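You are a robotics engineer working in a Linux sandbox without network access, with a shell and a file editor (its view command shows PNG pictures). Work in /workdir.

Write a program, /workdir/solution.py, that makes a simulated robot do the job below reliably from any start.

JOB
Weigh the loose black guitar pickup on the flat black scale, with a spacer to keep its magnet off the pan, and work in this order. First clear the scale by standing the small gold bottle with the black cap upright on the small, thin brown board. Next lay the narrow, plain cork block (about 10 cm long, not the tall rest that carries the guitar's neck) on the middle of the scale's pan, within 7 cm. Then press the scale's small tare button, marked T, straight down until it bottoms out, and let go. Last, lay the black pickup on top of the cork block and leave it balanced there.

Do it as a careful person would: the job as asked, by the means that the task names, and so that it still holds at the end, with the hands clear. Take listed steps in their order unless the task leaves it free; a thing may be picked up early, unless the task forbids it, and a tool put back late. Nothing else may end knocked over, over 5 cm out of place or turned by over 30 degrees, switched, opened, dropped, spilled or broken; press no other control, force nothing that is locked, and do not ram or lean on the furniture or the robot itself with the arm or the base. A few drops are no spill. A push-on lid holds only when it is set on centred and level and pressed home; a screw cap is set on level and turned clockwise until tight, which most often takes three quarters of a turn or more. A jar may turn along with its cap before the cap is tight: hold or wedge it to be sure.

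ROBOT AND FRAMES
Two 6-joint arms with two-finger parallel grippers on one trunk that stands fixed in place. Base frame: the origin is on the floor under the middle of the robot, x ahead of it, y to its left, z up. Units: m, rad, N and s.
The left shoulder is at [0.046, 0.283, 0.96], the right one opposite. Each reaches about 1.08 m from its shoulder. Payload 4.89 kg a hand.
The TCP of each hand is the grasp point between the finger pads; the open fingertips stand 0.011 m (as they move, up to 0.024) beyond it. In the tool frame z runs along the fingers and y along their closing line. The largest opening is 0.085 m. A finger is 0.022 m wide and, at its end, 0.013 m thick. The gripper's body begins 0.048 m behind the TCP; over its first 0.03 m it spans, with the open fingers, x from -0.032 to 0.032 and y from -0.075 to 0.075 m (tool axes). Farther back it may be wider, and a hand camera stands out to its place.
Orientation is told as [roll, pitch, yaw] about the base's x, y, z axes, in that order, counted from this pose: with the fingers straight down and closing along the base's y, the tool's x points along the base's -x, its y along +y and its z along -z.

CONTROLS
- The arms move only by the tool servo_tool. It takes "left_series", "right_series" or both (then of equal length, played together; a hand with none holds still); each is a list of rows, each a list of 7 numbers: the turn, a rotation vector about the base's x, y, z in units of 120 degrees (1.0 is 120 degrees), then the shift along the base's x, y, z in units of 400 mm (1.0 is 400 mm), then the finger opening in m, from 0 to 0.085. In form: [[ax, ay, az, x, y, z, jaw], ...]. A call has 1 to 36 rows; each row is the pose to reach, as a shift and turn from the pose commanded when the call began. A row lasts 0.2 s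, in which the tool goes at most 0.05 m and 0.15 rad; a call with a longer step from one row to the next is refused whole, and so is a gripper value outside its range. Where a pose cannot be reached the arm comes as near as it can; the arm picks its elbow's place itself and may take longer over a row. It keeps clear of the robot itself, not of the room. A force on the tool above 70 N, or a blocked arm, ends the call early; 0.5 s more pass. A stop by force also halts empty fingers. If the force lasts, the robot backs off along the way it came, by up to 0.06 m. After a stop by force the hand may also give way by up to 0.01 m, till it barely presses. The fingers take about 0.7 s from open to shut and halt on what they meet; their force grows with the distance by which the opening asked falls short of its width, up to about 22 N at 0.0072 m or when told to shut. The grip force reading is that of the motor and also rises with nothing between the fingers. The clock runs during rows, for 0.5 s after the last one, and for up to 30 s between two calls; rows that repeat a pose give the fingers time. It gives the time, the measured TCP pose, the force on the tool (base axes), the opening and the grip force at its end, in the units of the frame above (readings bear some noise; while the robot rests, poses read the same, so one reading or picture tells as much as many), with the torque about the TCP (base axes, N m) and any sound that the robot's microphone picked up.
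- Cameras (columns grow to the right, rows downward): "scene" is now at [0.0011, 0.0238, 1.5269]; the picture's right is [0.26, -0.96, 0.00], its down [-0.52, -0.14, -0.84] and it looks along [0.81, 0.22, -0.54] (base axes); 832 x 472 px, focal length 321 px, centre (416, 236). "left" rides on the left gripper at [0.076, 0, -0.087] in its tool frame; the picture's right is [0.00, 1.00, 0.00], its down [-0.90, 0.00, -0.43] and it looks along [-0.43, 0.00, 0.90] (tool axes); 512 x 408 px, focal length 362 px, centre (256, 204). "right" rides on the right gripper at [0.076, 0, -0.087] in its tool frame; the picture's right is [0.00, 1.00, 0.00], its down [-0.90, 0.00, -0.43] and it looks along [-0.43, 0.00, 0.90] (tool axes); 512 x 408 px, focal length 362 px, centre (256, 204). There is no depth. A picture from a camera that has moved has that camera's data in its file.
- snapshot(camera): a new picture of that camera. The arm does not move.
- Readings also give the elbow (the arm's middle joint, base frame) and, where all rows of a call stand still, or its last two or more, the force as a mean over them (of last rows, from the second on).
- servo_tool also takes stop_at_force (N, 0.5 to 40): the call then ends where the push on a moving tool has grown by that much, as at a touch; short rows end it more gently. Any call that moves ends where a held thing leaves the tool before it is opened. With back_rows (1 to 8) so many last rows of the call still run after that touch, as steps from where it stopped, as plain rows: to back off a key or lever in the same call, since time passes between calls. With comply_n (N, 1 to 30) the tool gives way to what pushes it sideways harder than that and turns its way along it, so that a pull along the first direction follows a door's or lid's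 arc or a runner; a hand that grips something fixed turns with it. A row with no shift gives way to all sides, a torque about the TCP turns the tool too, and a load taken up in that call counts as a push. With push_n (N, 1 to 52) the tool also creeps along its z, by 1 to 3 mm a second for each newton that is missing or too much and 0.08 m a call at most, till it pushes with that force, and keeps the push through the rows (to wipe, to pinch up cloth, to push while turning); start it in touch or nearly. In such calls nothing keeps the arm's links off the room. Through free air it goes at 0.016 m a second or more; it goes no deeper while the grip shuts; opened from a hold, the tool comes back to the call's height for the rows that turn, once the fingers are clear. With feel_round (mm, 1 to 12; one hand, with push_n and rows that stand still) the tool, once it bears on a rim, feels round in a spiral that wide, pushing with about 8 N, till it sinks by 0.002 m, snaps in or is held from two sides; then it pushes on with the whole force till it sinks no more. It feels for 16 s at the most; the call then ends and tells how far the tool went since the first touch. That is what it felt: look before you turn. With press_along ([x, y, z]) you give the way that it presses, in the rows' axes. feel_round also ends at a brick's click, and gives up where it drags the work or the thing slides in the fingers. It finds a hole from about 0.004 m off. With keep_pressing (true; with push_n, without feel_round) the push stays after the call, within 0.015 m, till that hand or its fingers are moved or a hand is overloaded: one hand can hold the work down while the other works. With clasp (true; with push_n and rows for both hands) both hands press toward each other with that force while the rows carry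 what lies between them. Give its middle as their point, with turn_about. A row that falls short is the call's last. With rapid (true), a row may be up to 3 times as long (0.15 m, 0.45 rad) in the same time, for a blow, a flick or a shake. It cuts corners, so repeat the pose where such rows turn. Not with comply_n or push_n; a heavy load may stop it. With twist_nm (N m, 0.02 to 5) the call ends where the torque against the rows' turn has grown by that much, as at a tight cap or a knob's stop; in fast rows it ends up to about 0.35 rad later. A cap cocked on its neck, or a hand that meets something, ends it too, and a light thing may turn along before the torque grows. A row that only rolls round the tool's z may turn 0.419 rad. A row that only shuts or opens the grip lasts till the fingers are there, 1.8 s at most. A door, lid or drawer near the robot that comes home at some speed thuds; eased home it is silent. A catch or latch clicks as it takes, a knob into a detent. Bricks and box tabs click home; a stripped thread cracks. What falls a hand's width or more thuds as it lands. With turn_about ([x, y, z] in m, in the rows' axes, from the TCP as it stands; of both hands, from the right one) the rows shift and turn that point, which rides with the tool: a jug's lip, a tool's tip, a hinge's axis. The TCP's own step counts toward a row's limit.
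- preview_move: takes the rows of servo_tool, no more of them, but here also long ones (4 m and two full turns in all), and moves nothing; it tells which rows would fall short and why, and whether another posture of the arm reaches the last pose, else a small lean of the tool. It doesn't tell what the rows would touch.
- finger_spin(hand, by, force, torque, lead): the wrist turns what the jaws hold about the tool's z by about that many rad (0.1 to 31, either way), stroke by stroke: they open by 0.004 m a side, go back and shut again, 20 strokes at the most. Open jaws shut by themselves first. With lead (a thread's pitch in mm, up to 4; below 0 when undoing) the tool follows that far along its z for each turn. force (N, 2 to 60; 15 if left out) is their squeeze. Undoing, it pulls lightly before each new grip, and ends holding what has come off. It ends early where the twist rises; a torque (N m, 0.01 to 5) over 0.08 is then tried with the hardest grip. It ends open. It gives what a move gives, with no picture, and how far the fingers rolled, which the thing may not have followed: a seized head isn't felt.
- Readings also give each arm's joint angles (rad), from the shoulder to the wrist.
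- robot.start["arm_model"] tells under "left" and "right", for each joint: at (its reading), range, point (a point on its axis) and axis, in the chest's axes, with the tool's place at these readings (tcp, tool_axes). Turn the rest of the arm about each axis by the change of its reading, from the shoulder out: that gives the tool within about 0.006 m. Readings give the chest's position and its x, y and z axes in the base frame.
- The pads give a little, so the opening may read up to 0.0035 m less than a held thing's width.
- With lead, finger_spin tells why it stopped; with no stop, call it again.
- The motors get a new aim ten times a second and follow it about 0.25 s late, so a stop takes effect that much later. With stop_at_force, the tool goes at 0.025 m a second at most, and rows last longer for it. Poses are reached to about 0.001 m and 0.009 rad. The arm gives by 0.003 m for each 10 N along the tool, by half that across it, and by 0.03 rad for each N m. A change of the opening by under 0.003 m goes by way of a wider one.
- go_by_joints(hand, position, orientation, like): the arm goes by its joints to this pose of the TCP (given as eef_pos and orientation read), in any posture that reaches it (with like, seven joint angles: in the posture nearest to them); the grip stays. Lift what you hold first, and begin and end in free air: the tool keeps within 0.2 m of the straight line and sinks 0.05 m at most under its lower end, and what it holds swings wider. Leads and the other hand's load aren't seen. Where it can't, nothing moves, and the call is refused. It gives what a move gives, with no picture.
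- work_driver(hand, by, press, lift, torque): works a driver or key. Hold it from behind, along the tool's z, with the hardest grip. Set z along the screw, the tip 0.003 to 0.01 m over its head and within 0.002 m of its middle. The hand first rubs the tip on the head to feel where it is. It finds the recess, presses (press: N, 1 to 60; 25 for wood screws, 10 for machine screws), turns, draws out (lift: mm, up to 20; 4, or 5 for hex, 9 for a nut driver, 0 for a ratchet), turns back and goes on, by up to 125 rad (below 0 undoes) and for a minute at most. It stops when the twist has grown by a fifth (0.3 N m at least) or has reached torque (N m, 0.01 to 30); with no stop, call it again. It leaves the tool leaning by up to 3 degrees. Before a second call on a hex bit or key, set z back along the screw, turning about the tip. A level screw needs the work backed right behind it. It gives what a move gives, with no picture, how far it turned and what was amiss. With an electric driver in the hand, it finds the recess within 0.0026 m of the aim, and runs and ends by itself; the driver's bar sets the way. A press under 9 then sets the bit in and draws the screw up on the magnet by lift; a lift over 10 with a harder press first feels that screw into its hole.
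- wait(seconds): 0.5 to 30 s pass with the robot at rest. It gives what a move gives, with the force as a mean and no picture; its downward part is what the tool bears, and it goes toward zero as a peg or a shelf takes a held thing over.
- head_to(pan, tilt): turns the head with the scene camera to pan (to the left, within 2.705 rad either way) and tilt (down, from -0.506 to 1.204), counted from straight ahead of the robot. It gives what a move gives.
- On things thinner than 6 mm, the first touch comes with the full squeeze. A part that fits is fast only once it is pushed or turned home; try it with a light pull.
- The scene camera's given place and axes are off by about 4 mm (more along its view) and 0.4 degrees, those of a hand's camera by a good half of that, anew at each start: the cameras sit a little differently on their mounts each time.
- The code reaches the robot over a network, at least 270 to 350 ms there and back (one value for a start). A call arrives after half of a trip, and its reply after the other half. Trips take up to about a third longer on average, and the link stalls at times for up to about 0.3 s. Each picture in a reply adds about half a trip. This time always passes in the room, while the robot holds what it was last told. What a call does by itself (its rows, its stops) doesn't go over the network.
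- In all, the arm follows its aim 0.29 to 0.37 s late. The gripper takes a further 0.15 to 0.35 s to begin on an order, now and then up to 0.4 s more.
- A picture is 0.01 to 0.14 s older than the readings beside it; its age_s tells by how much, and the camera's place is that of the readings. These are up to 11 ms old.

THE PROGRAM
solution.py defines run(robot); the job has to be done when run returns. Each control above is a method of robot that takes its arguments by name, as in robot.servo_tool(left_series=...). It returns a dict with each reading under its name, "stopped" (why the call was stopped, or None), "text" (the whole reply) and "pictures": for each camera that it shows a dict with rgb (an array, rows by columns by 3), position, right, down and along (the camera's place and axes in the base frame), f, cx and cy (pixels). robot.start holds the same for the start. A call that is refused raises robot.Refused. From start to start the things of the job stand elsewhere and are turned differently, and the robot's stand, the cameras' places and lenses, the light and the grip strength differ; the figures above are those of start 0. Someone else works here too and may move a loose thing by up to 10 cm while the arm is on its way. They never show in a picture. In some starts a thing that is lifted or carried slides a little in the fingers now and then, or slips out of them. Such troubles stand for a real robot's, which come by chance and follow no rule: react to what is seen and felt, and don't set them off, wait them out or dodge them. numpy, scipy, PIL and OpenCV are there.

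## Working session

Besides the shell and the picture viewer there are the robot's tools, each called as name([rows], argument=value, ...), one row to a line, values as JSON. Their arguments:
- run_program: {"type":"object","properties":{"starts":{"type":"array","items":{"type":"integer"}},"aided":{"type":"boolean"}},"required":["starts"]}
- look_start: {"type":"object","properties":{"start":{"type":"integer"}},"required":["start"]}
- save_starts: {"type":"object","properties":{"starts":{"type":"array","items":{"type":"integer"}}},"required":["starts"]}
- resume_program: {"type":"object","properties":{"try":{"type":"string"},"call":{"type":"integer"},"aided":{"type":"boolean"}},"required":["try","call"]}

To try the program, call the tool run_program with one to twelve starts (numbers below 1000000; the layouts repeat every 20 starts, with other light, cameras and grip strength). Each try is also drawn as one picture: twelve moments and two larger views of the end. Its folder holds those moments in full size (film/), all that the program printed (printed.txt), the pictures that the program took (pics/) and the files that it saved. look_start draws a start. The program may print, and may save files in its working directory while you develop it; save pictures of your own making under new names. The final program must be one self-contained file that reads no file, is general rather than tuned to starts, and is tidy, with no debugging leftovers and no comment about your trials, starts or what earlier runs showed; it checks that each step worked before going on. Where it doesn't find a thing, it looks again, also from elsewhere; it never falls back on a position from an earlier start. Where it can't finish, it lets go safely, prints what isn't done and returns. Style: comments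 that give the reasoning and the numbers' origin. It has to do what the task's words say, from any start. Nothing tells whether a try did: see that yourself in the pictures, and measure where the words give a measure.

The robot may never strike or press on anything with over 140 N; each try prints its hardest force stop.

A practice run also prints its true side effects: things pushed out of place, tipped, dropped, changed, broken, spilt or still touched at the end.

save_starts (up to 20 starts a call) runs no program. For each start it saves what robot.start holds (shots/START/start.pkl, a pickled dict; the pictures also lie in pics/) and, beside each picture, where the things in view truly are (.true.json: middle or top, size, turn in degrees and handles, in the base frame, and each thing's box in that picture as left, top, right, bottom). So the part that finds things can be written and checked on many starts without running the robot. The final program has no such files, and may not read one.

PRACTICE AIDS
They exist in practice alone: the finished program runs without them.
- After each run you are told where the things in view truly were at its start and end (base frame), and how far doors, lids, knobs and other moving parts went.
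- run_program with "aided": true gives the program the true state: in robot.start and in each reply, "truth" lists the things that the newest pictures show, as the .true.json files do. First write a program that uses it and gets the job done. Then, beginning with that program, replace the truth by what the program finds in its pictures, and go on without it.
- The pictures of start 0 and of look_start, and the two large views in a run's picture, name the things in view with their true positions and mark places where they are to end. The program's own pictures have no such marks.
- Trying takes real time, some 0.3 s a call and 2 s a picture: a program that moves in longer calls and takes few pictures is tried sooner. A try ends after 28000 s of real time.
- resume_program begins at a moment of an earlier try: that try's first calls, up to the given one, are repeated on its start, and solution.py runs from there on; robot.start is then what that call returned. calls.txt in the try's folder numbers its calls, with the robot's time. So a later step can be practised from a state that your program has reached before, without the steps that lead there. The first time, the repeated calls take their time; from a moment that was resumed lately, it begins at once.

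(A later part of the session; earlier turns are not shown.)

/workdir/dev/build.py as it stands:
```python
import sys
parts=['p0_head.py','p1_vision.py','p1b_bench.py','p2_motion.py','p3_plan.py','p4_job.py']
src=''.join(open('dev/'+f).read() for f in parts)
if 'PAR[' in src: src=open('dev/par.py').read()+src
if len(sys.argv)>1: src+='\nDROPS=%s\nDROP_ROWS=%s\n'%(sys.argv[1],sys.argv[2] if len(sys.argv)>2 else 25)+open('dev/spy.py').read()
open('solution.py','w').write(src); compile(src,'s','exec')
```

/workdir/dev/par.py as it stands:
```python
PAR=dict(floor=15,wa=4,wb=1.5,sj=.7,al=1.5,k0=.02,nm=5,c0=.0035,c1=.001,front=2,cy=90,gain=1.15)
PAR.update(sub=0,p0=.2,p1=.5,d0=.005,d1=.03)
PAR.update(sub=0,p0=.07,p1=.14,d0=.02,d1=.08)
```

```bash
cd /workdir; cat dev/p1b_bench.py dev/p2_motion.py dev/spy.py
```

```text
# ------------------------------------------------------------------ what is where

# From the bottom up: a thing can lie on those before it and be hidden by those after it.
KINDS = ("scale", "board", "cork", "pickup", "bottle")
LOOSE = KINDS[2:]
# A thing in full view scores 0.5 to 0.85. These limits lie above what wood grain and clutter reach.
SURE = {"scale": 0.30, "board": 0.43, "cork": 0.45, "pickup": 0.45, "bottle": 0.28}
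# What a hidden part of a model counts for: little when seeking a thing, and about as much as
# a good match when only asking whether the picture speaks against its known place.
DOUBT, TRUST = 0.2, 0.7
STILL_THERE = 0.33  # a wholly hidden thing scores TRUST squared, a missing one under 0.25
ON_BENCH = np.eye(6)[[0, 1, 5]]  # the moves of a resting thing: x, y and yaw
CLUTTER = BENCH + 0.085  # the guitar is the tallest thing next to the bare strip of the bench


def attitudes(kind, handled):
    """The ways in which a thing can rest, in steps that the coarse match bridges."""
    if kind == "scale":
        return [yawed(a) for a in deg(np.arange(-45, 46, 5))]
    if kind == "bottle":
        return [np.eye(3)] + [yawed(a) @ pitched(deg(90)) for a in deg(np.arange(0, 360, 15))]
    ways = [yawed(a) for a in deg(np.arange(0, 180, 10))]
    if kind == "pickup" and handled:  # after a fall it may stand on its long side
        ways += [yawed(a) @ pitched(deg(90)) @ yawed(deg(90)) for a in deg(np.arange(0, 360, 10))]
    return ways


class Bench:
    """Where the things are, and where the bare strip of wood in front of the cluttered mat runs."""

    def __init__(self):
        self.things = {}
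        self.last_place = {}
        self.handled = set()
        self.front = self.back = None

    def note(self, thing):
        self.things[thing.kind], self.last_place[thing.kind] = thing, thing.centre

    def columns(self, without):
        return [thing.column for kind, thing in self.things.items() if kind != without]

    def mat(self, inset=0.0):
        return Column(np.array([self.back + inset + 1, 0]), 0.0, np.array([1.0, 2.0]), CLUTTER)

    def carriers(self, kind):
        """Columns of the things that this one can lie on."""
        return [self.things[k].column for k in KINDS[:min(3, KINDS.index(kind))] if k in self.things and kind in LOOSE]

    def ground(self, kind, points):
        height = np.full(points.shape[:-1], BENCH)
        for column in self.carriers(kind):
            height = np.where(column.gap(points) < 0, np.maximum(height, column.top), height)
        return height

    def find_strip(self, view):
        """The strip is the longest run of lines across the picture that have wood on them."""
        xs = np.arange(0.4, 1.1, 0.002)
        points = grid(xs, np.arange(-0.8, 0.8, 0.01), [BENCH])[:, :, 0]
        seen = view.sample(view.free, points)
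        wooden = (view.sample(view.wood, points) * seen).sum(axis=1) > 0.15 * seen.sum(axis=1) + 1
        runs = np.flatnonzero(np.diff(np.r_[False, wooden, False])).reshape(-1, 2)
        first, end = max(runs, key=np.ptp, default=(0, 1))
        if xs[end - 1] - xs[first] > SIZE["scale"][0]:
            self.front, self.back = xs[first], xs[end - 1]

    def poses(self, view, kind):
        """Batches of poses in view that a thing could have: level, or propped on the edge of another."""
        places = grid(np.arange(self.front, self.back + 0.06, 0.006), np.arange(-0.9, 0.9, 0.006), [0.0]).reshape(-1, 3)
        places[:, 2] = self.ground(kind, places)
        half = np.array(SIZE[kind]) / 2
        places = places[view.shows(places + half[2] * UP)]
        for axes in attitudes(kind, kind in self.handled) if len(places) else ():
            height = np.abs(axes[2]) @ half
            yield places + height * UP, axes[None]
            for column in self.carriers(kind) if kind in self.handled else ():
                # With its middle beyond the edge, it rests on that edge and on its own far end.
                local = column.local(places)
                beyond = np.abs(local) - column.half
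                outward = (np.sign(local) * np.eye(2)[beyond.argmax(axis=1)]) @ yawed(column.yaw)[:, :2].T
                extent, gap = np.abs(outward @ axes) @ half, column.gap(places)
                props = (gap > 0) & (gap < extent) & (column.top - places[:, 2] > 0.01)
                if props.any():
                    tilt = np.arctan2(column.top - places[props, 2], gap[props] + extent[props])[:, None]
                    turns = Rotation.from_rotvec(np.cross(UP, outward[props]) * tilt).as_matrix()
                    yield places[props] + (extent[props, None] * np.sin(tilt) + height * np.cos(tilt)) * UP, turns @ axes

    def update(self, view, kind):
        """Confirm, move or forget a thing. True if the picture shows it."""
        view = view.without(t.surface() for k, t in self.things.items() if k in LOOSE and KINDS.index(k) > KINDS.index(kind))
        old, bar = self.things.pop(kind, None), SURE[kind]
        if old:
            same = view.refine(old, ON_BENCH, TRUST)
            if same.score > STILL_THERE:
                # Less than half of the edges do not fix a pose better than it was known.
                self.note(same if same.shown > 0.5 else replace(old, shown=same.shown))
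                bar = max(bar, self.things[kind].score)
        if bar < SURE[kind] + 0.18:  # else nothing could fit much better
            # Tilted poses have more freedom to fit by chance, so they have to be a tenth better.
            found = [replace(t, score=t.score * (0.9 if t.tilt > 0.01 else 1))
                     for t in view.search(kind, self.poses(view, kind), ON_BENCH, DOUBT)]
            best = max(found, key=lambda t: t.score, default=None)
            if best and best.score > bar:
                self.note(best)
        return kind in self.things and self.things[kind].shown > 0.5

    def update_all(self, view):
        """Known things first from the top down, as they hide others; then lost ones from the bottom up."""
        if self.front is None:
            self.find_strip(view)
        if self.front is not None:
            for kind in [k for k in reversed(KINDS) if k in self.things]:
                self.update(view, kind)
            for kind in KINDS:
                if kind not in self.things:
                    self.update(view, kind)


# ------------------------------------------------------------------ the arms

OPEN = 0.085
TIP = 0.023  # the fingertips stand this far beyond the TCP when gripping or shut, 0.011 when open


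def pose(point, heading, lean=0.0):
    """A hand pose: the TCP, then the turn about the vertical and the lean about the closing line.

    The fingers always close level; with a lean above 0 they point toward the heading.
    """
    return np.array([point[0], point[1], point[2], heading, lean])


def raised(q, by):
    return q + [0, 0, by, 0, 0]


def tool_axes(q):
    return yawed(q[3]) @ pitched(-q[4]) @ np.diag([-1.0, 1.0, -1.0])


def sampled(corners, step):
    """Poses along straight legs, a step apart; turns stay under the servo's 0.15 rad a row."""
    corners = np.array(corners)
    legs = np.diff(corners, axis=0)
    rows = np.maximum(np.linalg.norm(legs[:, :3], axis=1) / step, np.linalg.norm(legs[:, 3:], axis=1) / min(0.13, 8 * step))
    along = np.concatenate([[0], np.cumsum(rows + 1e-6)])
    ticks = np.linspace(0, along[-1], int(np.ceil(along[-1])) + 1)[1:]
    return list(np.column_stack([np.interp(ticks, along, column) for column in corners.T]))


def finger_points(opening, tip=TIP):
    """Both fingers in the tool frame: the pad's carrier and the knuckle that stands out behind it."""
    inner = opening / 2
    finger = np.vstack([box_points((-0.011, inner, tip - 0.030), (0.011, inner + 0.013, tip)),
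                        box_points((-0.015, inner, -0.048), (0.015, inner + 0.033, tip - 0.040))])
    return finger, finger * [1, -1, 1]


# The rest of the hand in the tool frame: palm, coupling, wrist and camera.
HAND_BODY = np.vstack([box_points((-0.032, -0.05, -0.078), (0.032, 0.05, -0.048), 0.02),
                       box_points((-0.045, -0.045, -0.19), (0.045, 0.045, -0.09), 0.045),
                       box_points((-0.06, -0.06, -0.30), (0.06, 0.06, -0.19), 0.06),
                       box_points((0.04, -0.022, -0.11), (0.096, 0.022, -0.068), 0.022)])


@functools.lru_cache
def hand_points(opening):
    return np.vstack([*finger_points(opening), HAND_BODY])


class Arm:
    # Shoulder to wrist is 0.817 with the elbow straight; short of that the arm still moves truly.
    STRETCH = 0.800

    def __init__(self, robot, side):
        self.robot, self.side, self.state = robot, side, robot.start
        self.sign = 1 if side == "left" else -1
        self.opening = OPEN
        model = robot.start["arm_model"][side]
        points, axes = np.array(model["point"]), np.array(model["axis"])
        self.shoulder = points[0] + robot.start["chest position"]
        self.offset = (points[6] - points[0]) @ axes[1]
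        self.hand_length = np.linalg.norm(np.cross(points[5] - model["tcp"], axes[5]))
        self.wrist_link = abs((points[6] - points[5]) @ axes[5])

    def read(self, name):
        return self.state[self.side + "_" + name]

    @property
    def axes(self):
        return Rotation.from_euler("xyz", self.read("orientation")).as_matrix() @ np.diag([-1.0, 1.0, -1.0])

    @property
    def q(self):
        axes = self.axes
        heading = np.arctan2(-axes[0, 1], axes[1, 1])
        lean = np.arctan2(axes[:, 2] @ yawed(heading)[:, 0], -axes[2, 2])
        return self.unwound(pose(self.read("eef_pos"), heading, lean))

    def posture(self, q):
        """Shoulder pan, shoulder-to-wrist distance and wrist roll that a pose asks for."""
        axes = tool_axes(q)
        wrist = q[:3] - self.hand_length * axes[:, 2] - self.shoulder
        pan = np.arctan2(wrist[1], wrist[0]) - np.arcsin(self.offset / np.hypot(*wrist[:2]))
        normal = yawed(pan)[:, 1]
        link = np.cross(axes[:, 2], normal)
        link /= np.linalg.norm(link)
        stretch = np.linalg.norm(wrist - self.wrist_link * link - self.offset * normal)
        return pan, stretch, np.arctan2(link @ axes[:, 1], -link @ axes[:, 0])

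    def unwound(self, q):
        """The same pose with its heading within half a turn of the arm, so that no move winds up the wrist."""
        pan = self.posture(q)[0]
        return pose(q, pan + wrap(q[3] - pan), q[4])

    def reaches(self, q):
        """Each arm also keeps to its own side and the middle, clear of the other."""
        _, stretch, roll = self.posture(q)
        return stretch < self.STRETCH and abs(roll) < deg(165) and self.sign * q[1] > -0.32

    def drawn_in(self, q):
        q = q.copy()
        while self.posture(q)[1] > self.STRETCH:
            q[:2] -= 0.005 * yawed(self.posture(q)[0])[:2, 0]
        return q

    def servo(self, rows, **options):
        self.state = self.robot.servo_tool(**{self.side + "_series": rows}, **options)
        return not self.state["stopped"]

    def go(self, *goals, step=0.04, **options):
        """Move through poses by a step each 0.2 s. False if the move was stopped."""
        path = sampled([self.q, *goals], step)
        while path:
            # A call takes 36 rows, and its turns are rotation vectors, which wrap at half a turn.
            start, axes, rows = self.q, self.axes, []
            while path and len(rows) < 35 and np.abs(path[0][3:] - start[3:]).sum() < 2.8:
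                q = path.pop(0)
                turn = Rotation.from_matrix(tool_axes(q) @ axes.T).as_rotvec()
                rows.append([*(turn / deg(120)), *((q[:3] - start[:3]) / 0.4), self.opening])
            if not self.servo(rows + rows[-1:], **options):  # the repeated row lets the arm settle
                return False
        return True

    def travel(self, q):
        """Go to a pose; all but small shifts lead over the top of everything near the strip."""
        start, q = self.q, self.unwound(q)
        if apart(start, q) < 0.02 and np.abs(start[3:] - q[3:]).max() < 0.2:
            return self.go(q)
        ends = [raised(end, max(0, CLUTTER + 0.075 - end[2])) for end in (start, q)]
        return self.go(*(self.drawn_in(p) for p in sampled([start, *ends], 0.02)), q)

    def fingers(self, opening):
        self.opening = float(np.clip(opening, 0, OPEN))
        self.servo([[0] * 6 + [self.opening]] * 2)
        return self.read("width")

    def view(self):
        view = View(self.robot.snapshot(camera=self.side)["pictures"][self.side])
        width = self.read("width")
        fingers = finger_points(width, 0.024 - 0.013 * (width / OPEN) ** 3)  # they swing back as they open
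        return view.without((self.read("eef_pos") + points @ self.axes.T for points in fingers), margin=5)

# ---- dev wrapper
import json,zlib,sys as _sys,time as _time,traceback as _tb
_log=open('log.txt','w')
def _p(*a):
    _log.write(' '.join(map(str,a))+'\n'); _log.flush()
_NAMES={'gold touch-up bottle':'bottle','fibreboard offcut':'board','cork block':'cork','black spare pickup':'pickup','parts scale pan':'scale'}
def _stack():
    f=_sys._getframe(2); out=[]
    while f:
        if f.f_code.co_name not in('run','_run','<module>','servo','go','w') and 'solution' in f.f_code.co_filename+'solution' and type(f.f_locals.get('self')).__name__ in('Job','Arm'): out.append(f.f_code.co_name)
        f=f.f_back
    return '/'.join(out[::-1][-3:])
class Spy:
    def __init__(s,robot):
        s.r=robot; s.start=robot.start; s.Refused=robot.Refused; s.T={}; s.raw={}; s.log=open('truth.jsonl','w'); s.note(robot.start); s.n=0; s.w={'left':.085,'right':.085}
        s.rng=np.random.default_rng(zlib.crc32(robot.start['pictures']['left']['rgb'].tobytes())); s.drops=dict(DROPS)
    def note(s,r):
        tr=r.get('truth') or []
        if isinstance(tr,dict): tr=tr['things']
        for t in tr:
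            k=_NAMES.get(t['name'])
            if not k: continue
            c=np.array(t.get('centre',t.get('top'))); R=yawed(deg(t['yaw']))
            if k=='scale': R=yawed(deg(t['yaw']+90)); c=c-R@PAN_MIDDLE
            if k=='board': R=yawed(deg(t['yaw']+16))
            if k=='pickup': c=c+R@[0,0.005*np.cos(deg(t['tilt'])),0]
            if k=='bottle':
                a=yawed(deg(t['yaw']-90))[:,0] if t['tilt']>45 else UP
                R=yawed(np.arctan2(a[1],a[0]))@pitched(np.arccos(a[2])); c=c+.005*a
            o=s.T.get(k)
            if o is not None and (np.linalg.norm(o.centre-c)>.003): _p('      truth',k,np.round(c,3),t.get('yaw'),t.get('tilt'))
            s.T[k]=Thing(k,c,R); s.raw[k]=t
        return tr
    def servo_tool(s,**kw):
        key=[k for k in kw if k.endswith('_series')][0]; rows=kw[key]; h=key[:-7]; st=_stack(); held=s.job.held
        if st.endswith('carry') and held and s.drops.get(held.kind,0)>0 and len(rows)>4 and s.rng.random()<len(rows)/DROP_ROWS:
            s.drops[held.kind]-=1; k=int(s.rng.integers(1,len(rows)-1)); w=min(.085,s.w[h]+.03)
            rows=[list(x) for x in rows[:k+3]]
            for x in rows[k:]: x[6]=w
            _p('FORCED DROP',held.kind,k); s.r.servo_tool(**{key:rows}); s.r.servo_tool(**{key:[[0,0,0,0,0,z,w] for z in (.08,.16)]})
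            r=s.r.servo_tool(**{key:[[0]*7]}); r['stopped']='the held thing left the tool'; s.n+=3; s.w[h]=r[h+'_width']; return r
        r=s.r.servo_tool(**kw); s.n+=1; s.w[h]=r[h+'_width']
        heard=[l[:90] for l in r['text'].split('\n') if 'heard' in l or 'short' in l]
        _p('  #%d'%s.n,st,h[0],r['t'],len(rows),np.round(r[h+'_eef_pos'],3),np.round(np.degrees(r[h+'_orientation'])),'w',r[h+'_width'],'F%.0f'%np.linalg.norm(r[h+'_force']),(r['stopped'] or '')[:75],heard or '')
        if 'left the tool' in (r['stopped'] or ''): _p('NATURAL DROP',held and held.kind)
        return r
    def snapshot(s,camera):
        r=s.r.snapshot(camera=camera); s.n+=1; tr=s.note(r)
        s.log.write(json.dumps(dict(phase=_stack(),held=s.job.held and s.job.held.kind,width=s.w[camera],camera=camera,truth=tr))+'\n'); s.log.flush()
        return r
def _fmt(t,spy):
    T=spy.T.get(t.kind); e=''
    if T is not None: e=' e%.0f'%(1000*t.off(T))+('!!' if t.off(T)>.009 else '')
    return '%s(%.3f %.3f %.3f y%.0f t%.0f s%.2f v%.1f%s)'%(t.kind,*t.centre,np.degrees(t.yaw),np.degrees(t.tilt),t.score,t.shown,e)
_run=run
def run(robot):
    spy=Spy(robot)
    def hook(cls,name,after,before=None):
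        f=getattr(cls,name)
        def w(self,*a,**k):
            if before: before(self,*a)
            r=f(self,*a,**k); after(self,r,*a); return r
        setattr(cls,name,w)
    hook(Job,'__init__',lambda j,r,*a:setattr(spy,'job',j))
    hook(Bench,'update_all',lambda b,r,v:_p('    see #%d'%spy.n,' '.join(_fmt(t,spy) for t in b.things.values() if t.shown>.1),'MISSING',[k for k in KINDS if k not in b.things]))
    hook(Bench,'update',lambda b,r,v,k:_sys._getframe(2).f_code.co_name!='update_all' and _p('    see #%d'%spy.n,_fmt(b.things[k],spy) if k in b.things else k+' LOST'))
    hook(Job,'check_hold',lambda j,r,v:_p('    hold #%d'%spy.n,r,np.round(j.held.centre,3),_fmt(carried(j.held,j.arm.q),spy)))
    hook(Job,'grasp',lambda j,r,*a:_p('  grasped',r),lambda j,k,g,gr:_p('GRASP',k,gr.arm.side,np.round(gr.q[:3],3),np.round(np.degrees(gr.q[3:])),round(gr.opening,3),round(gr.cost,2),'to',np.round(g.point,3)))
    hook(Job,'nudge',lambda *a:0,lambda j,t:_p('NUDGE',_fmt(t,spy)))
    hook(Job,'lay_aside',lambda j,r,*a:_p('ASIDE',r))
    hook(Job,'tare',lambda j,r:_p('TARE',j.tared))
    try: _run(spy)
    except Exception: _p(_tb.format_exc()); print('CRASH')
    _p('END',spy.job.open_steps(),'strip',spy.job.bench.front,spy.job.bench.back,'cpu %.0f'%_time.process_time())
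```

```bash
cd /workdir; cat dev/p3_plan.py
```

```text
# ------------------------------------------------------------------ planning

HEADINGS = deg(np.arange(-180, 180, 15))
CLEARANCE = 0.02  # kept under a carried thing


@dataclass
class Goal:
    """Where a thing is to rest: the point under its middle, the yaws that will do, and its own side that is up."""
    point: np.ndarray
    yaws: np.ndarray
    up: np.ndarray


@dataclass
class Grasp:
    arm: Arm
    q: np.ndarray
    width: float
    opening: float
    cost: float


def in_hand(thing, q):
    """A thing's pose in the frame of a hand at q."""
    return thing.moved(tool_axes(q).T, -tool_axes(q).T @ q[:3])


def carried(held, q):
    return held.moved(tool_axes(q), q[:3])


def grips(thing):
    """Ways to take a thing, as (hand pose, width between the pads, cost).

    The pads close across it with their tips 4 mm over its underside; a shallower or off-centre
    grip costs more and serves where something else is in the way.
    """
    def aimed(point, tips, heading, lean):
        q = pose(point, heading, lean)
        lowest = point[2] - TIP * np.cos(lean) - 0.011 * abs(np.sin(lean))
        q[:3] -= tool_axes(q)[:, 2] * (tips - lowest) / np.cos(lean)
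        return q

    flips, across, height = (thing.yaw, thing.yaw + np.pi), thing.size[1], thing.size[2]
    if thing.kind != "bottle":
        if abs(thing.axes[2, 1]) < np.sin(deg(15)):  # else it is rolled and the pads cannot lie flat on it
            for heading, lean, along, rise in itertools.product(
                    flips, deg([0, -10, 10, -20, 20]), (0, -0.02, 0.02), (0.004, 0.009, 0.021)):
                point = thing.at([along, 0, 0])
                if rise < height - 0.01:
                    yield aimed(point, point[2] - height / 2 + rise, heading, lean), across, 30 * (rise + abs(along))
        return
    body = thing.at([0, 0, -0.014])  # the middle of the bottle's straight part
    if not thing.fallen:
        for heading, lean in itertools.product(HEADINGS, deg([0, 10, 20, 30])):
            yield aimed(body, thing.foot + 0.010, heading, lean), across, 0
        return
    # Taken with a lean of about 45 degrees, a fallen bottle can be stood up by leaning as far the other way.
    for heading, lean, rise in itertools.product(flips, deg([0, -20, 20, -40, 40, -45, 45, -50, 50]), (0.004, 0.009)):
        yield aimed(body, body[2] - across / 2 + rise, heading, lean), across, 30 * rise
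    for heading, lean in itertools.product(flips, deg([0, -20, 20])):  # from cap to foot
        yield aimed(thing.centre, thing.foot + 0.008, heading + np.pi / 2, lean), height, 1


class Planner:
    """Chooses hand poses by a cost that grows as they get tight, awkward or far."""

    def __init__(self, bench, arms):
        self.bench, self.arms = bench, arms
        self.failed = []  # (thing, heading) of grasps that were blocked or did not hold

    def cost(self, arm, q, opening, thing):
        if not (arm.reaches(q) and arm.reaches(raised(q, 0.06))):
            return np.inf
        points = q[:3] + hand_points(opening) @ tool_axes(q).T
        # Heights are known to 1 mm and places to 3 mm, so room above counts threefold.
        room = min(3 * (points[:, 2].min() - BENCH),
                   *(np.maximum(c.gap(points), 3 * (points[:, 2] - c.top)).min() for c in self.bench.columns(thing.kind)))
        # The clutter on the mat is not mapped: reach in low over it as little as can be.
        low = points[points[:, 2] < CLUTTER + 0.005]
        intrusion = max(0, low[:, 0].max(initial=0) - max(self.bench.back, thing.surface()[:, 0].max()))
        if room < 0.003 or intrusion > 0.06:
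            return np.inf
        _, stretch, roll = arm.posture(q)
        return 100 * max(0, 0.012 - room) + 30 * intrusion + 0.5 * abs(q[4]) + 0.15 * abs(roll) + 5 * max(0, stretch - 0.76)

    def grasps(self, thing):
        """The grasps that fit, the best first."""
        failed = [heading for other, heading in self.failed if other.kind == thing.kind and other.off(thing) < 0.008]
        found = []
        for arm, (q, width, cost) in itertools.product(self.arms, grips(thing)):
            q = arm.unwound(q)
            cost += 2 * sum(abs(wrap(q[3] - heading)) < deg(20) for heading in failed)
            # The more play between the open pads and the thing, the more error they forgive.
            tightness, opening = min((self.cost(arm, q, width + play, thing) + 50 * (0.03 - play), width + play)
                                     for play in (0.030, 0.020, 0.012) if width + play < OPEN)
            if tightness < np.inf:
                found.append(Grasp(arm, q, width, opening, cost + tightness))
        return sorted(found, key=lambda grasp: grasp.cost) if len(failed) < 2 else []

    def placing(self, arm, q, held, width, goal):
        """Cost and hand pose for setting down at a goal what the hand, now at q, holds."""
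        up = held.axes @ goal.up
        best = np.inf, None
        if abs(up[1]) < 0.5:  # else no lean about the closing line turns that side up
            level = pose(np.zeros(3), 0, np.arctan2(-up[0], -up[2]))
            for yaw in goal.yaws:
                end = pose(np.zeros(3), yaw - carried(held, level).yaw, level[4])
                thing = carried(held, end)
                end[:3] = goal.point - [*thing.centre[:2], thing.foot]
                end = arm.unwound(end)
                cost = self.cost(arm, end, round(width + 0.024, 3), carried(held, end)) + 0.2 * abs(end[3] - q[3])
                if cost < best[0] and abs(end[4]) < deg(56):
                    best = cost, end
        return best

    def plan(self, thing, goal, grasps):
        """The best of some grasps for bringing a thing to a goal, or None."""
        best, chosen = np.inf, None
        for grasp in grasps:
            if grasp.cost < best:
                cost = grasp.cost + self.placing(grasp.arm, grasp.q, in_hand(thing, grasp.q), grasp.width, goal)[0]
                if cost < best:
                    best, chosen = cost, grasp
        return chosen

    def route(self, arm, held, width, end):
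        """Poses 1 cm apart from over the hand's place to over the end, low but clear of everything.

        Of a straight way and four that swing aside, it takes the one that stays lowest.
        """
        start, points = arm.q, np.vstack([held.surface(), hand_points(round(width, 3))])
        columns = self.bench.columns(held.kind) + [self.bench.mat(inset=0.015)]
        count = 2 + int(max(apart(start, end) / 0.01, np.abs(end[3:] - start[3:]).max() / 0.08))
        share, index = np.linspace(0, 1, count)[:, None], np.arange(count)
        best = np.inf, None
        for swing in (0, -0.04, 0.04, -0.08, 0.08):
            path = start + (end - start) * np.minimum(1, share * [1, 1, 1, PAR['front'], PAR['front']])
            path[:, :1] += swing * np.minimum(1, 4 * np.minimum(share, 1 - share))
            needed = []
            for q in path:
                body = q[:3] + points @ tool_axes(q).T
                ground = np.max([np.where(c.gap(body) < 0.012, c.top, BENCH) for c in columns], axis=0)
                needed.append(q[2] + (ground - body[:, 2]).max() + CLEARANCE)
            path[:, 2] = (needed - 0.008 * np.abs(index[:, None] - index)).max(axis=1)  # ramps in place of steps
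            cost = path[:, 2].mean() + 0.05 * abs(swing)
            safe = all(arm.reaches(q) and q[0] > self.bench.front + 0.04 for q in path)
            if cost < best[0] and (safe or not swing):
                best = cost, path
        return list(best[1])

    def free_spots(self, thing):
        """A few points on the bare strip with room for a thing and the hand, the nearest first."""
        xs = np.arange(self.bench.front + 0.08, self.bench.back - 0.07, 0.03)
        points = grid(xs, np.arange(-0.6, 0.6, 0.03), [BENCH]).reshape(-1, 3)
        room = np.min([c.gap(points) for c in self.bench.columns(thing.kind)], axis=0)
        return sorted(points[room > thing.size.max() / 2 + 0.035], key=lambda p: apart(p, thing.centre))[:12:2]

    def way_out(self, thing):
        """The shift along its ground that gives a hemmed-in thing the most room, or None."""
        walls = [c for c in self.bench.columns(thing.kind) if c.top > thing.foot + 0.003] + [self.bench.mat()]
        points, options = thing.surface(), []

        def room(shift):
            return min(0.035, (points + shift)[:, 0].min() - self.bench.front, *(c.gap(points + shift).min() for c in walls))

        for heading, distance in itertools.product(HEADINGS, (0.025, 0.04, 0.06)):
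            shift = distance * yawed(heading)[:, 0]
            supported = abs(self.bench.ground(thing.kind, thing.centre + 1.4 * shift) - thing.foot) < 0.008
            if supported and room(shift / 2) >= room(0 * shift):
                options.append((room(shift) - 0.1 * distance, tuple(shift)))
        return np.array(max(options)[1]) if options else None
```

```bash
cd /workdir; cat dev/p4_job.py
```

```text
# ------------------------------------------------------------------ the job

BASE = {"bottle": "board", "cork": "scale", "pickup": "cork"}
STEPS = {"bottle": "stand the bottle on the board", "cork": "lay the cork on the pan",
         "tare": "press the tare button", "pickup": "lay the pickup on the cork"}
EMPTY = 0.008  # fingers that shut to less than this hold nothing


class Job:
    def __init__(self, robot):
        self.arms = [Arm(robot, "left"), Arm(robot, "right")]
        self.arm = self.arms[1]
        self.bench = Bench()
        self.things = self.bench.things
        self.planner = Planner(self.bench, self.arms)
        self.held = None  # the thing in the working hand, in that hand's frame
        self.tared = False

    # -- looking

    def park(self, arm):
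        """Off to the arm's own side, in front of the bench and well above it."""
        q = pose((0.5, 0.5 * arm.sign, 1.15), 0)
        if np.linalg.norm(arm.q - q) > 0.03:
            arm.opening = OPEN
            arm.travel(q)

    def use(self, arm):
        self.arm = arm
        self.park(self.arms[arm is self.arms[0]])
        return arm

    def arm_for(self, place):
        return self.use(self.arm if self.arm.sign * place[1] > -0.2 else self.arms[int(place[1] < 0)])

    def look_at(self, place, height=0.2, heading=0.0):
        """Look down on a place with the TCP at a height over the bench, and note all that is seen."""
        arm = self.arm_for(place)
        arm.opening = OPEN
        # The camera sits 0.076 behind and 0.087 above the TCP. Aimed 20 degrees forward of
        # straight down, it has the place just under the picture's middle and clear of the fingers.
        ahead = (height + 0.087 - 0.02) * np.tan(deg(20)) - 0.076
        arm.travel(arm.drawn_in(pose([*(place[:2] - ahead * yawed(heading)[:2, 0]), BENCH + height], heading)))
        view = arm.view()
        self.bench.update_all(view)
        return view

    def survey(self):
        """From 0.34 m up a picture spans 0.65 m of the bench, so three cover what the arms reach."""
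        for x in (0.70, 0.60, 0.80):
            if self.bench.front is None:
                self.look_at(np.array([x, -0.05]), 0.34)
        if self.bench.front is None:
            raise GiveUp("the bench was not found")
        for y in (-0.35, 0.35):
            self.look_at(np.array([(self.bench.front + self.bench.back) / 2, y]), 0.34)

    def need(self, kind):
        """Seek a thing that is not known: around its last place first, then along the bench."""
        middle = (self.bench.front + self.bench.back) / 2
        last = self.bench.last_place.get(kind, np.array([middle, 0.0]))
        along = sorted(np.arange(-0.6, 0.61, 0.2), key=lambda y: abs(y - last[1]))
        stations = [(last, 0.26, 0), (last, 0.2, 0.7), (last, 0.2, -0.7)]
        stations += [(np.array([middle, y]), 0.3, 0) for y in along]
        stations += [(np.array([middle, y + 0.1]), 0.2, 0.4) for y in along]
        for place, height, heading in stations:
            if kind not in self.things:
                self.look_at(place, height, heading)
        if kind not in self.things:
            raise GiveUp(f"the {kind} was not found")
        return self.things[kind]

    # -- the state of the job

    def goal(self, kind):
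        base = self.things[BASE[kind]]
        if kind == "bottle":
            return Goal(base.at([0, 0, base.size[2] / 2]), HEADINGS, UP)
        if kind == "cork":
            return Goal(base.at(PAN_MIDDLE), base.yaw + deg([PAR['cy'], PAR['cy'] + 180]), UP)
        return Goal(base.at([0, 0, base.size[2] / 2]), base.yaw + deg([0, 180]), UP)

    def rests(self, kind):
        """Whether a thing was last seen level and well within its place."""
        if kind not in self.things or BASE[kind] not in self.things:
            return False
        thing, goal = self.things[kind], self.goal(kind)
        along, across, _ = np.abs((thing.centre - goal.point) @ self.things[BASE[kind]].axes)
        # The bottle's whole foot is on the board, the cork is within 4 cm of the 7 allowed,
        # and the pickup's middle is at least 8 mm inside the cork's edges.
        limit = {"bottle": (0.024, 0.009), "cork": (0.028, 0.028), "pickup": (0.025, 0.010)}[kind]
        return along < limit[0] and across < limit[1] and abs(thing.foot - goal.point[2]) < 0.004 and thing.tilt < deg(5)

    def open_steps(self):
        return [step for step in STEPS if not (self.tared if step == "tare" else self.rests(step))]

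    # -- moving a thing

    def grasp(self, kind, goal, grasp):
        """Take a thing, looking again just before: someone may have moved it. True if it is held."""
        for _ in range(3):
            arm, thing = self.use(grasp.arm), self.things[kind]
            arm.opening = grasp.opening
            arm.travel(raised(grasp.q, thing.top + TIP + 0.017 - grasp.q[2]))
            self.bench.update(arm.view(), kind)
            if kind not in self.things:
                return False
            if self.things[kind].off(thing) < 0.006:
                break
            grasp = self.planner.plan(self.things[kind], goal, self.planner.grasps(self.things[kind]))
            if not grasp:
                return False
        else:
            return False
        q = grasp.q + [*(self.things[kind].centre - thing.centre), 0, 0]
        if kind != "bottle" or thing.fallen:
            q[3] += wrap(self.things[kind].yaw - thing.yaw, np.pi)
        thing, above = self.things[kind], pose([*q[:2], arm.q[2]], *q[3:])
        # 4 N is well over the force reading's noise and harms nothing.
        arm.go(above, q, step=0.01, stop_at_force=4)
        arrived = np.linalg.norm(arm.q[:3] - q[:3]) < 0.005
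        if arrived:
            there = arm.view().refine(thing, ON_BENCH, TRUST)
            if there.score > STILL_THERE and abs(arm.fingers(0) - grasp.width) < 0.005:
                self.held = in_hand(there if there.shown > 0.5 else thing, arm.q)
                self.held.centre[1] = 0  # the pads centre what they close on
                return True
            arm.fingers(grasp.opening)
        self.planner.failed.append((thing, q[3]))
        arm.go(above, step=0.02)
        return False

    def check_hold(self, view):
        """See how the held thing has slid: along the pads and about their closing line. False if it is gone."""
        arm, q = self.arm, self.arm.q
        if arm.read("width") < EMPTY:
            return False
        thing, (x, y, z) = carried(self.held, q), tool_axes(q).T
        moves = np.array([[*x, 0, 0, 0], [*z, 0, 0, 0], [0, 0, 0, *y]])
        slides = grid(np.arange(-0.012, 0.013, 0.004), np.arange(-0.004, 0.05, 0.004)).reshape(-1, 2) @ [x, z]
        turns = Rotation.from_rotvec(np.outer(deg(np.arange(-30, 31, 10)), y)).as_matrix()
        same = view.match(thing.kind, thing.centre[None], thing.axes[None], True, TRUST)[0][0]
        found = view.search(thing.kind, ((thing.centre + slides, turn @ thing.axes[None]) for turn in turns), moves, TRUST)
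        best = max(found, key=lambda t: t.score)
        if best.score > PAR['gain'] * same and best.score > STILL_THERE and best.off(thing) > 0.003:
            self.held = in_hand(best, q)
        self.bench.note(carried(self.held, q))
        return best.score > STILL_THERE

    def carry(self, width, goal, base):
        """Carry the held thing until it hangs over the goal, or until the hold is lost.

        The first leg ends just short of the base, which is then still in view and cannot
        have been pushed by a thing that has slid down.
        """
        arm, kind = self.arm, self.held.kind
        for leg in range(5):
            _, end = self.planner.placing(arm, arm.q, self.held, width, goal)
            if end is None or leg and apart(end, arm.q) < 0.003 and np.abs(end - arm.q)[3:].max() < deg(3):
                return
            route = self.planner.route(arm, self.held, width, end)
            if leg == 0 and base:
                column = self.things[base].column
                route = list(itertools.takewhile(
                    lambda q: column.gap(carried(self.held, q).surface()).min() > 0.01, route)) or route
            arm.go(*route, step=0.016)
            view = arm.view()
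            if not self.check_hold(view):
                return
            if base:
                known = self.things[base]
                if not self.bench.update(view, base) or self.things[base].off(known) < 0.008:
                    self.bench.note(known)  # this close view is partial: only a plain shift counts
                goal = self.goal(kind)

    def set_down(self):
        """Lower the held thing until it bears on something, let go and rise."""
        arm, thing = self.arm, carried(self.held, self.arm.q)
        if arm.read("width") > EMPTY:
            arm.go(raised(arm.q, BENCH - 0.005 - thing.foot), step=0.006, stop_at_force=3)
        thing, self.held, width = carried(self.held, arm.q), None, arm.read("width")
        if width > EMPTY:
            arm.fingers(width + 0.006)  # gently at first, so that it settles between the pads
            arm.fingers(width + 0.024)
        arm.go(arm.drawn_in(raised(arm.q, 0.07)), step=0.02)
        # Where it has come to rest is for the next picture to tell.
        self.bench.last_place[thing.kind] = thing.centre
        self.bench.handled.add(thing.kind)
        self.things.pop(thing.kind, None)
        if width > EMPTY:
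            thing.centre[2] += self.bench.ground(thing.kind, thing.centre) - thing.foot
            self.bench.note(replace(thing, score=0))

    def transfer(self, kind, goal, grasp, base=None):
        if self.grasp(kind, goal, grasp):
            self.carry(grasp.width, goal, base)
            self.set_down()

    def lay_aside(self, thing, grasps, onward=None):
        """Lay a thing on a free spot; with an onward goal, so turned that it can be taken there. False if there is no way."""
        for spot, turn in itertools.product(self.planner.free_spots(thing), deg([0, 45, -45, 90, -90, 135, -135, 180])):
            goal = Goal(spot, [thing.yaw + turn], thing.axes[2])
            grasp = self.planner.plan(thing, goal, grasps)
            laid = Thing(thing.kind, spot + (thing.centre[2] - thing.foot) * UP, yawed(turn) @ thing.axes)
            if grasp and (not onward or self.planner.plan(laid, onward, self.planner.grasps(laid))):
                self.transfer(thing.kind, goal, grasp)
                return True
        return False

    def nudge(self, thing):
        """Draw a thing out of a tight place with the shut fingertips, or tip a pickup back onto its base."""
        on_edge = thing.kind == "pickup" and thing.fallen
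        shift = -0.04 * thing.axes[:, 2] * [1, 1, 0] if on_edge else self.planner.way_out(thing)
        if shift is None:
            raise GiveUp(f"there is no room to take the {thing.kind}")
        arm = self.arm_for(thing.centre)
        q = pose([*thing.centre[:2], thing.top + TIP + 0.01], arm.posture(pose(thing.centre, 0))[0])
        arm.travel(raised(q, 0.03))
        arm.fingers(0)
        if not arm.go(q, pose(thing.centre + TIP * UP, q[3]), step=0.006, stop_at_force=3):
            # A steady 5 N lets the rubber tips drag any of these things, the heaviest of which weighs 1.2 N.
            arm.go(arm.q + [*shift, 0, 0], step=0.005, **({} if on_edge else {"push_n": 5}))
        arm.go(arm.drawn_in(raised(arm.q, 0.06)), step=0.02)
        self.bench.last_place[thing.kind] = self.things.pop(thing.kind).centre + shift

    def bring(self, kind):
        """One try at putting a thing in its place, or at least at making that possible."""
        self.need(BASE[kind])
        self.look_at(self.need(kind).centre)
        if kind not in self.things or BASE[kind] not in self.things or self.rests(kind):
            return
        thing, goal = self.things[kind], self.goal(kind)
        grasps = self.planner.grasps(thing)
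        grasp = self.planner.plan(thing, goal, grasps)
        if grasp:
            self.transfer(kind, goal, grasp, BASE[kind])
        elif not (grasps and self.lay_aside(thing, grasps, goal)):
            self.nudge(thing)
        self.look_at(self.bench.last_place[kind])

    def tare(self):
        """Press the button with the cork alone on the pan; the click and the display tell whether it took."""
        scale, pickup = self.need("scale"), self.need("pickup")
        if scale.column.gap(pickup.surface()).min() < 0 and pickup.top > BENCH + pickup.size[2] + 0.003:
            if not self.lay_aside(pickup, self.planner.grasps(pickup)):
                self.nudge(pickup)
            self.look_at(self.bench.last_place["pickup"])
            return
        self.look_at(scale.at(DISPLAY / 2))
        if not self.rests("cork"):
            return
        arm, scale = self.arm, self.things["scale"]
        touch = pose(scale.at(BUTTON) + TIP * UP, scale.yaw)
        arm.travel(raised(touch, 0.04))
        arm.fingers(0)
        arm.go(raised(touch, 0.012))
        # The button's spring takes some 13 N, so at 25 N it has bottomed out. The arm gives by
        # 7.5 mm under that force, hence the aim well below the button.
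        bottomed = not arm.go(raised(touch, -0.014), step=0.002, stop_at_force=25)
        clicked = "click" in arm.state["text"]
        arm.go(raised(touch, 0.04), step=0.02)
        zero = self.look_at(scale.at(DISPLAY / 2)).reads_zero(self.things.get("scale", scale))
        self.tared = bottomed and (clicked if zero is None else zero)

    def run(self):
        self.survey()
        for _ in range(24):  # four rounds do when all goes well
            if not self.open_steps():
                # The board is out of sight from the scale: see that the first step still holds.
                self.look_at(self.things["bottle"].centre)
                if not self.open_steps():
                    return
            step = self.open_steps()[0]
            if step == "tare":
                self.tare()
            else:
                self.bring(step)
                self.tared &= step != "cork"
        if self.open_steps():
            raise GiveUp("too many tries")

    def clear_hands(self):
        if self.held:
            self.set_down()
        self.park(self.arm)


def run(robot):
    job = Job(robot)
    try:
        job.run()
    except (GiveUp, robot.Refused) as reason:
        print(f"Stopped: {reason}. Not done: {'; '.join(STEPS[step] for step in job.open_steps())}.")
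    else:
        print("Done: bottle on the board, cork on the pan, scale tared, pickup on the cork.")
    finally:
        job.clear_hands()
```

```bash
cd /workdir; cp solution.py dev/old_aided_solution.py; python3 dev/build.py "{}"; ls runs | tail -3
```

```text
004_start26
004_start29
004_start30
```

run_program(starts=[0,1,6], aided=true)

```text
start 0: the program ran to its end; ended at 226 s after 99 calls; force stops 0; side effects: none; picture: runs/005_start0/film.png
truly, at the start (base frame, m): gold touch-up bottle middle [0.778, 0.0, 0.909], turned -90.0 degrees; fibreboard offcut middle [0.802, 0.328, 0.863], turned -73.0 degrees; cork block middle [0.675, 0.21, 0.879], turned 85.0 degrees; parts scale pan top [0.778, 0.0, 0.878], turned -90.0 degrees; parts scale tare button middle [0.674, -0.055, 0.879], slid to -0.0 (shut 0.0, open 0.002); black spare pickup middle [0.822, -0.212, 0.87], turned 142.0 degrees; gold touch-up bottle cap middle [0.778, 0.0, 0.94], turned -90.0 degrees
truly, at the end (base frame, m): gold touch-up bottle middle [0.803, 0.331, 0.897], turned -82.0 degrees; fibreboard offcut middle [0.802, 0.328, 0.863], turned -73.0 degrees; cork block middle [0.778, -0.001, 0.897], turned -87.0 degrees; parts scale pan top [0.778, 0.0, 0.878], turned -90.0 degrees; black spare pickup middle [0.78, 0.001, 0.926], turned 90.0 degrees; gold touch-up bottle cap middle [0.803, 0.331, 0.928], turned -82.0 degrees
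truly, parts that move: parts scale tare button slides from 0 (shut) to 2 (open) mm: -0 at the start, -0 to 2 on the way, -0 at the end; pickup selector switch turns from -22 (shut) to 22 (open) degrees: -0 at the start, -0 to -0 on the way, -0 at the end; tailpiece turns from 0 (shut) to 110 (open) degrees: -0 at the start, -0 to -0 on the way, -0 at the end; top tool chest drawer slides from 0 (shut) to 375 (open) mm: 0 at the start, 0 to 0 on the way, 0 at the end; second tool chest drawer slides from 0 (shut) to 375 (open) mm: 0 at the start, 0 to 0 on the way, 0 at the end
Done: bottle on the board, cork on the pan, scale tared, pickup on the cork.

start 1: the program ran to its end; ended at 248 s after 104 calls; force stops 0; side effects: none; picture: runs/005_start1/film.png
truly, at the start (base frame, m): gold touch-up bottle middle [0.778, 0.0, 0.909], turned -90.0 degrees; fibreboard offcut middle [0.727, 0.471, 0.863], turned -111.0 degrees; cork block middle [0.754, 0.245, 0.879], turned 84.0 degrees; parts scale pan top [0.778, 0.0, 0.878], turned -90.0 degrees; parts scale tare button middle [0.674, -0.055, 0.879], slid to -0.0 (shut 0.0, open 0.002); black spare pickup middle [0.767, -0.159, 0.87], turned -149.0 degrees; gold touch-up bottle cap middle [0.778, 0.0, 0.94], turned -90.0 degrees; parts scale middle [0.76, 0.0, 0.869], turned -90.0 degrees
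truly, at the end (base frame, m): gold touch-up bottle middle [0.728, 0.472, 0.897], turned -93.0 degrees; fibreboard offcut middle [0.727, 0.471, 0.863], turned -111.0 degrees; cork block middle [0.775, -0.012, 0.897], turned -88.0 degrees; parts scale pan top [0.778, 0.0, 0.878], turned -90.0 degrees; black spare pickup middle [0.768, -0.007, 0.926], turned -86.0 degrees; gold touch-up bottle cap middle [0.728, 0.472, 0.928], turned -93.0 degrees
truly, parts that move: parts scale tare button slides from 0 (shut) to 2 (open) mm: -0 at the start, -0 to 2 on the way, -0 at the end; pickup selector switch turns from -22 (shut) to 22 (open) degrees: -0 at the start, -0 to -0 on the way, -0 at the end; tailpiece turns from 0 (shut) to 110 (open) degrees: -0 at the start, -0 to -0 on the way, -0 at the end; top tool chest drawer slides from 0 (shut) to 375 (open) mm: 0 at the start, 0 to 0 on the way, 0 at the end; second tool chest drawer slides from 0 (shut) to 375 (open) mm: 0 at the start, 0 to 0 on the way, 0 at the end; neck volume knob turns from 0 (shut) to 300 (open) degrees: 0 at the start, 0 to 0 on the way, 0 at the end; soldering station switch turns from -20 (shut) to 20 (open) degrees: -20 at the start, -20 to -20 on the way, -20 at the end; third tool chest drawer slides from 0 (shut) to 375 (open) mm: 0 at the start, 0 to 0 on the way, 0 at the end
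Done: bottle on the board, cork on the pan, scale tared, pickup on the cork.

start 6: the program ran to its end; ended at 177 s after 76 calls; force stops 0; side effects: none; picture: runs/005_start6/film.png
truly, at the start (base frame, m): gold touch-up bottle middle [0.778, -0.1, 0.909], turned -90.0 degrees; fibreboard offcut middle [0.816, 0.501, 0.863], turned 175.0 degrees; cork block middle [0.839, 0.051, 0.879], turned -118.0 degrees; parts scale pan top [0.778, -0.1, 0.878], turned -90.0 degrees; parts scale tare button middle [0.674, -0.155, 0.879], slid to -0.0 (shut 0.0, open 0.002); black spare pickup middle [0.71, -0.42, 0.87], turned -37.0 degrees; gold touch-up bottle cap middle [0.778, -0.1, 0.94], turned -90.0 degrees; parts scale middle [0.76, -0.1, 0.869], turned -90.0 degrees
truly, at the end (base frame, m): gold touch-up bottle middle [0.815, 0.507, 0.897], turned -80.0 degrees; fibreboard offcut middle [0.816, 0.501, 0.863], turned 175.0 degrees; cork block middle [0.778, -0.108, 0.897], turned -96.0 degrees; parts scale pan top [0.778, -0.1, 0.878], turned -90.0 degrees; black spare pickup middle [0.774, -0.103, 0.926], turned -96.0 degrees; gold touch-up bottle cap middle [0.815, 0.507, 0.928], turned -80.0 degrees
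truly, parts that move: parts scale tare button slides from 0 (shut) to 2 (open) mm: -0 at the start, -0 to 2 on the way, -0 at the end; pickup selector switch turns from -22 (shut) to 22 (open) degrees: -0 at the start, -0 to -0 on the way, -0 at the end; tailpiece turns from 0 (shut) to 110 (open) degrees: -0 at the start, -0 to -0 on the way, -0 at the end; top tool chest drawer slides from 0 (shut) to 375 (open) mm: 0 at the start, 0 to 0 on the way, 0 at the end; second tool chest drawer slides from 0 (shut) to 375 (open) mm: 0 at the start, 0 to 0 on the way, 0 at the end; third tool chest drawer slides from 0 (shut) to 375 (open) mm: 0 at the start, 0 to 0 on the way, 0 at the end
Done: bottle on the board, cork on the pan, scale tared, pickup on the cork.
```

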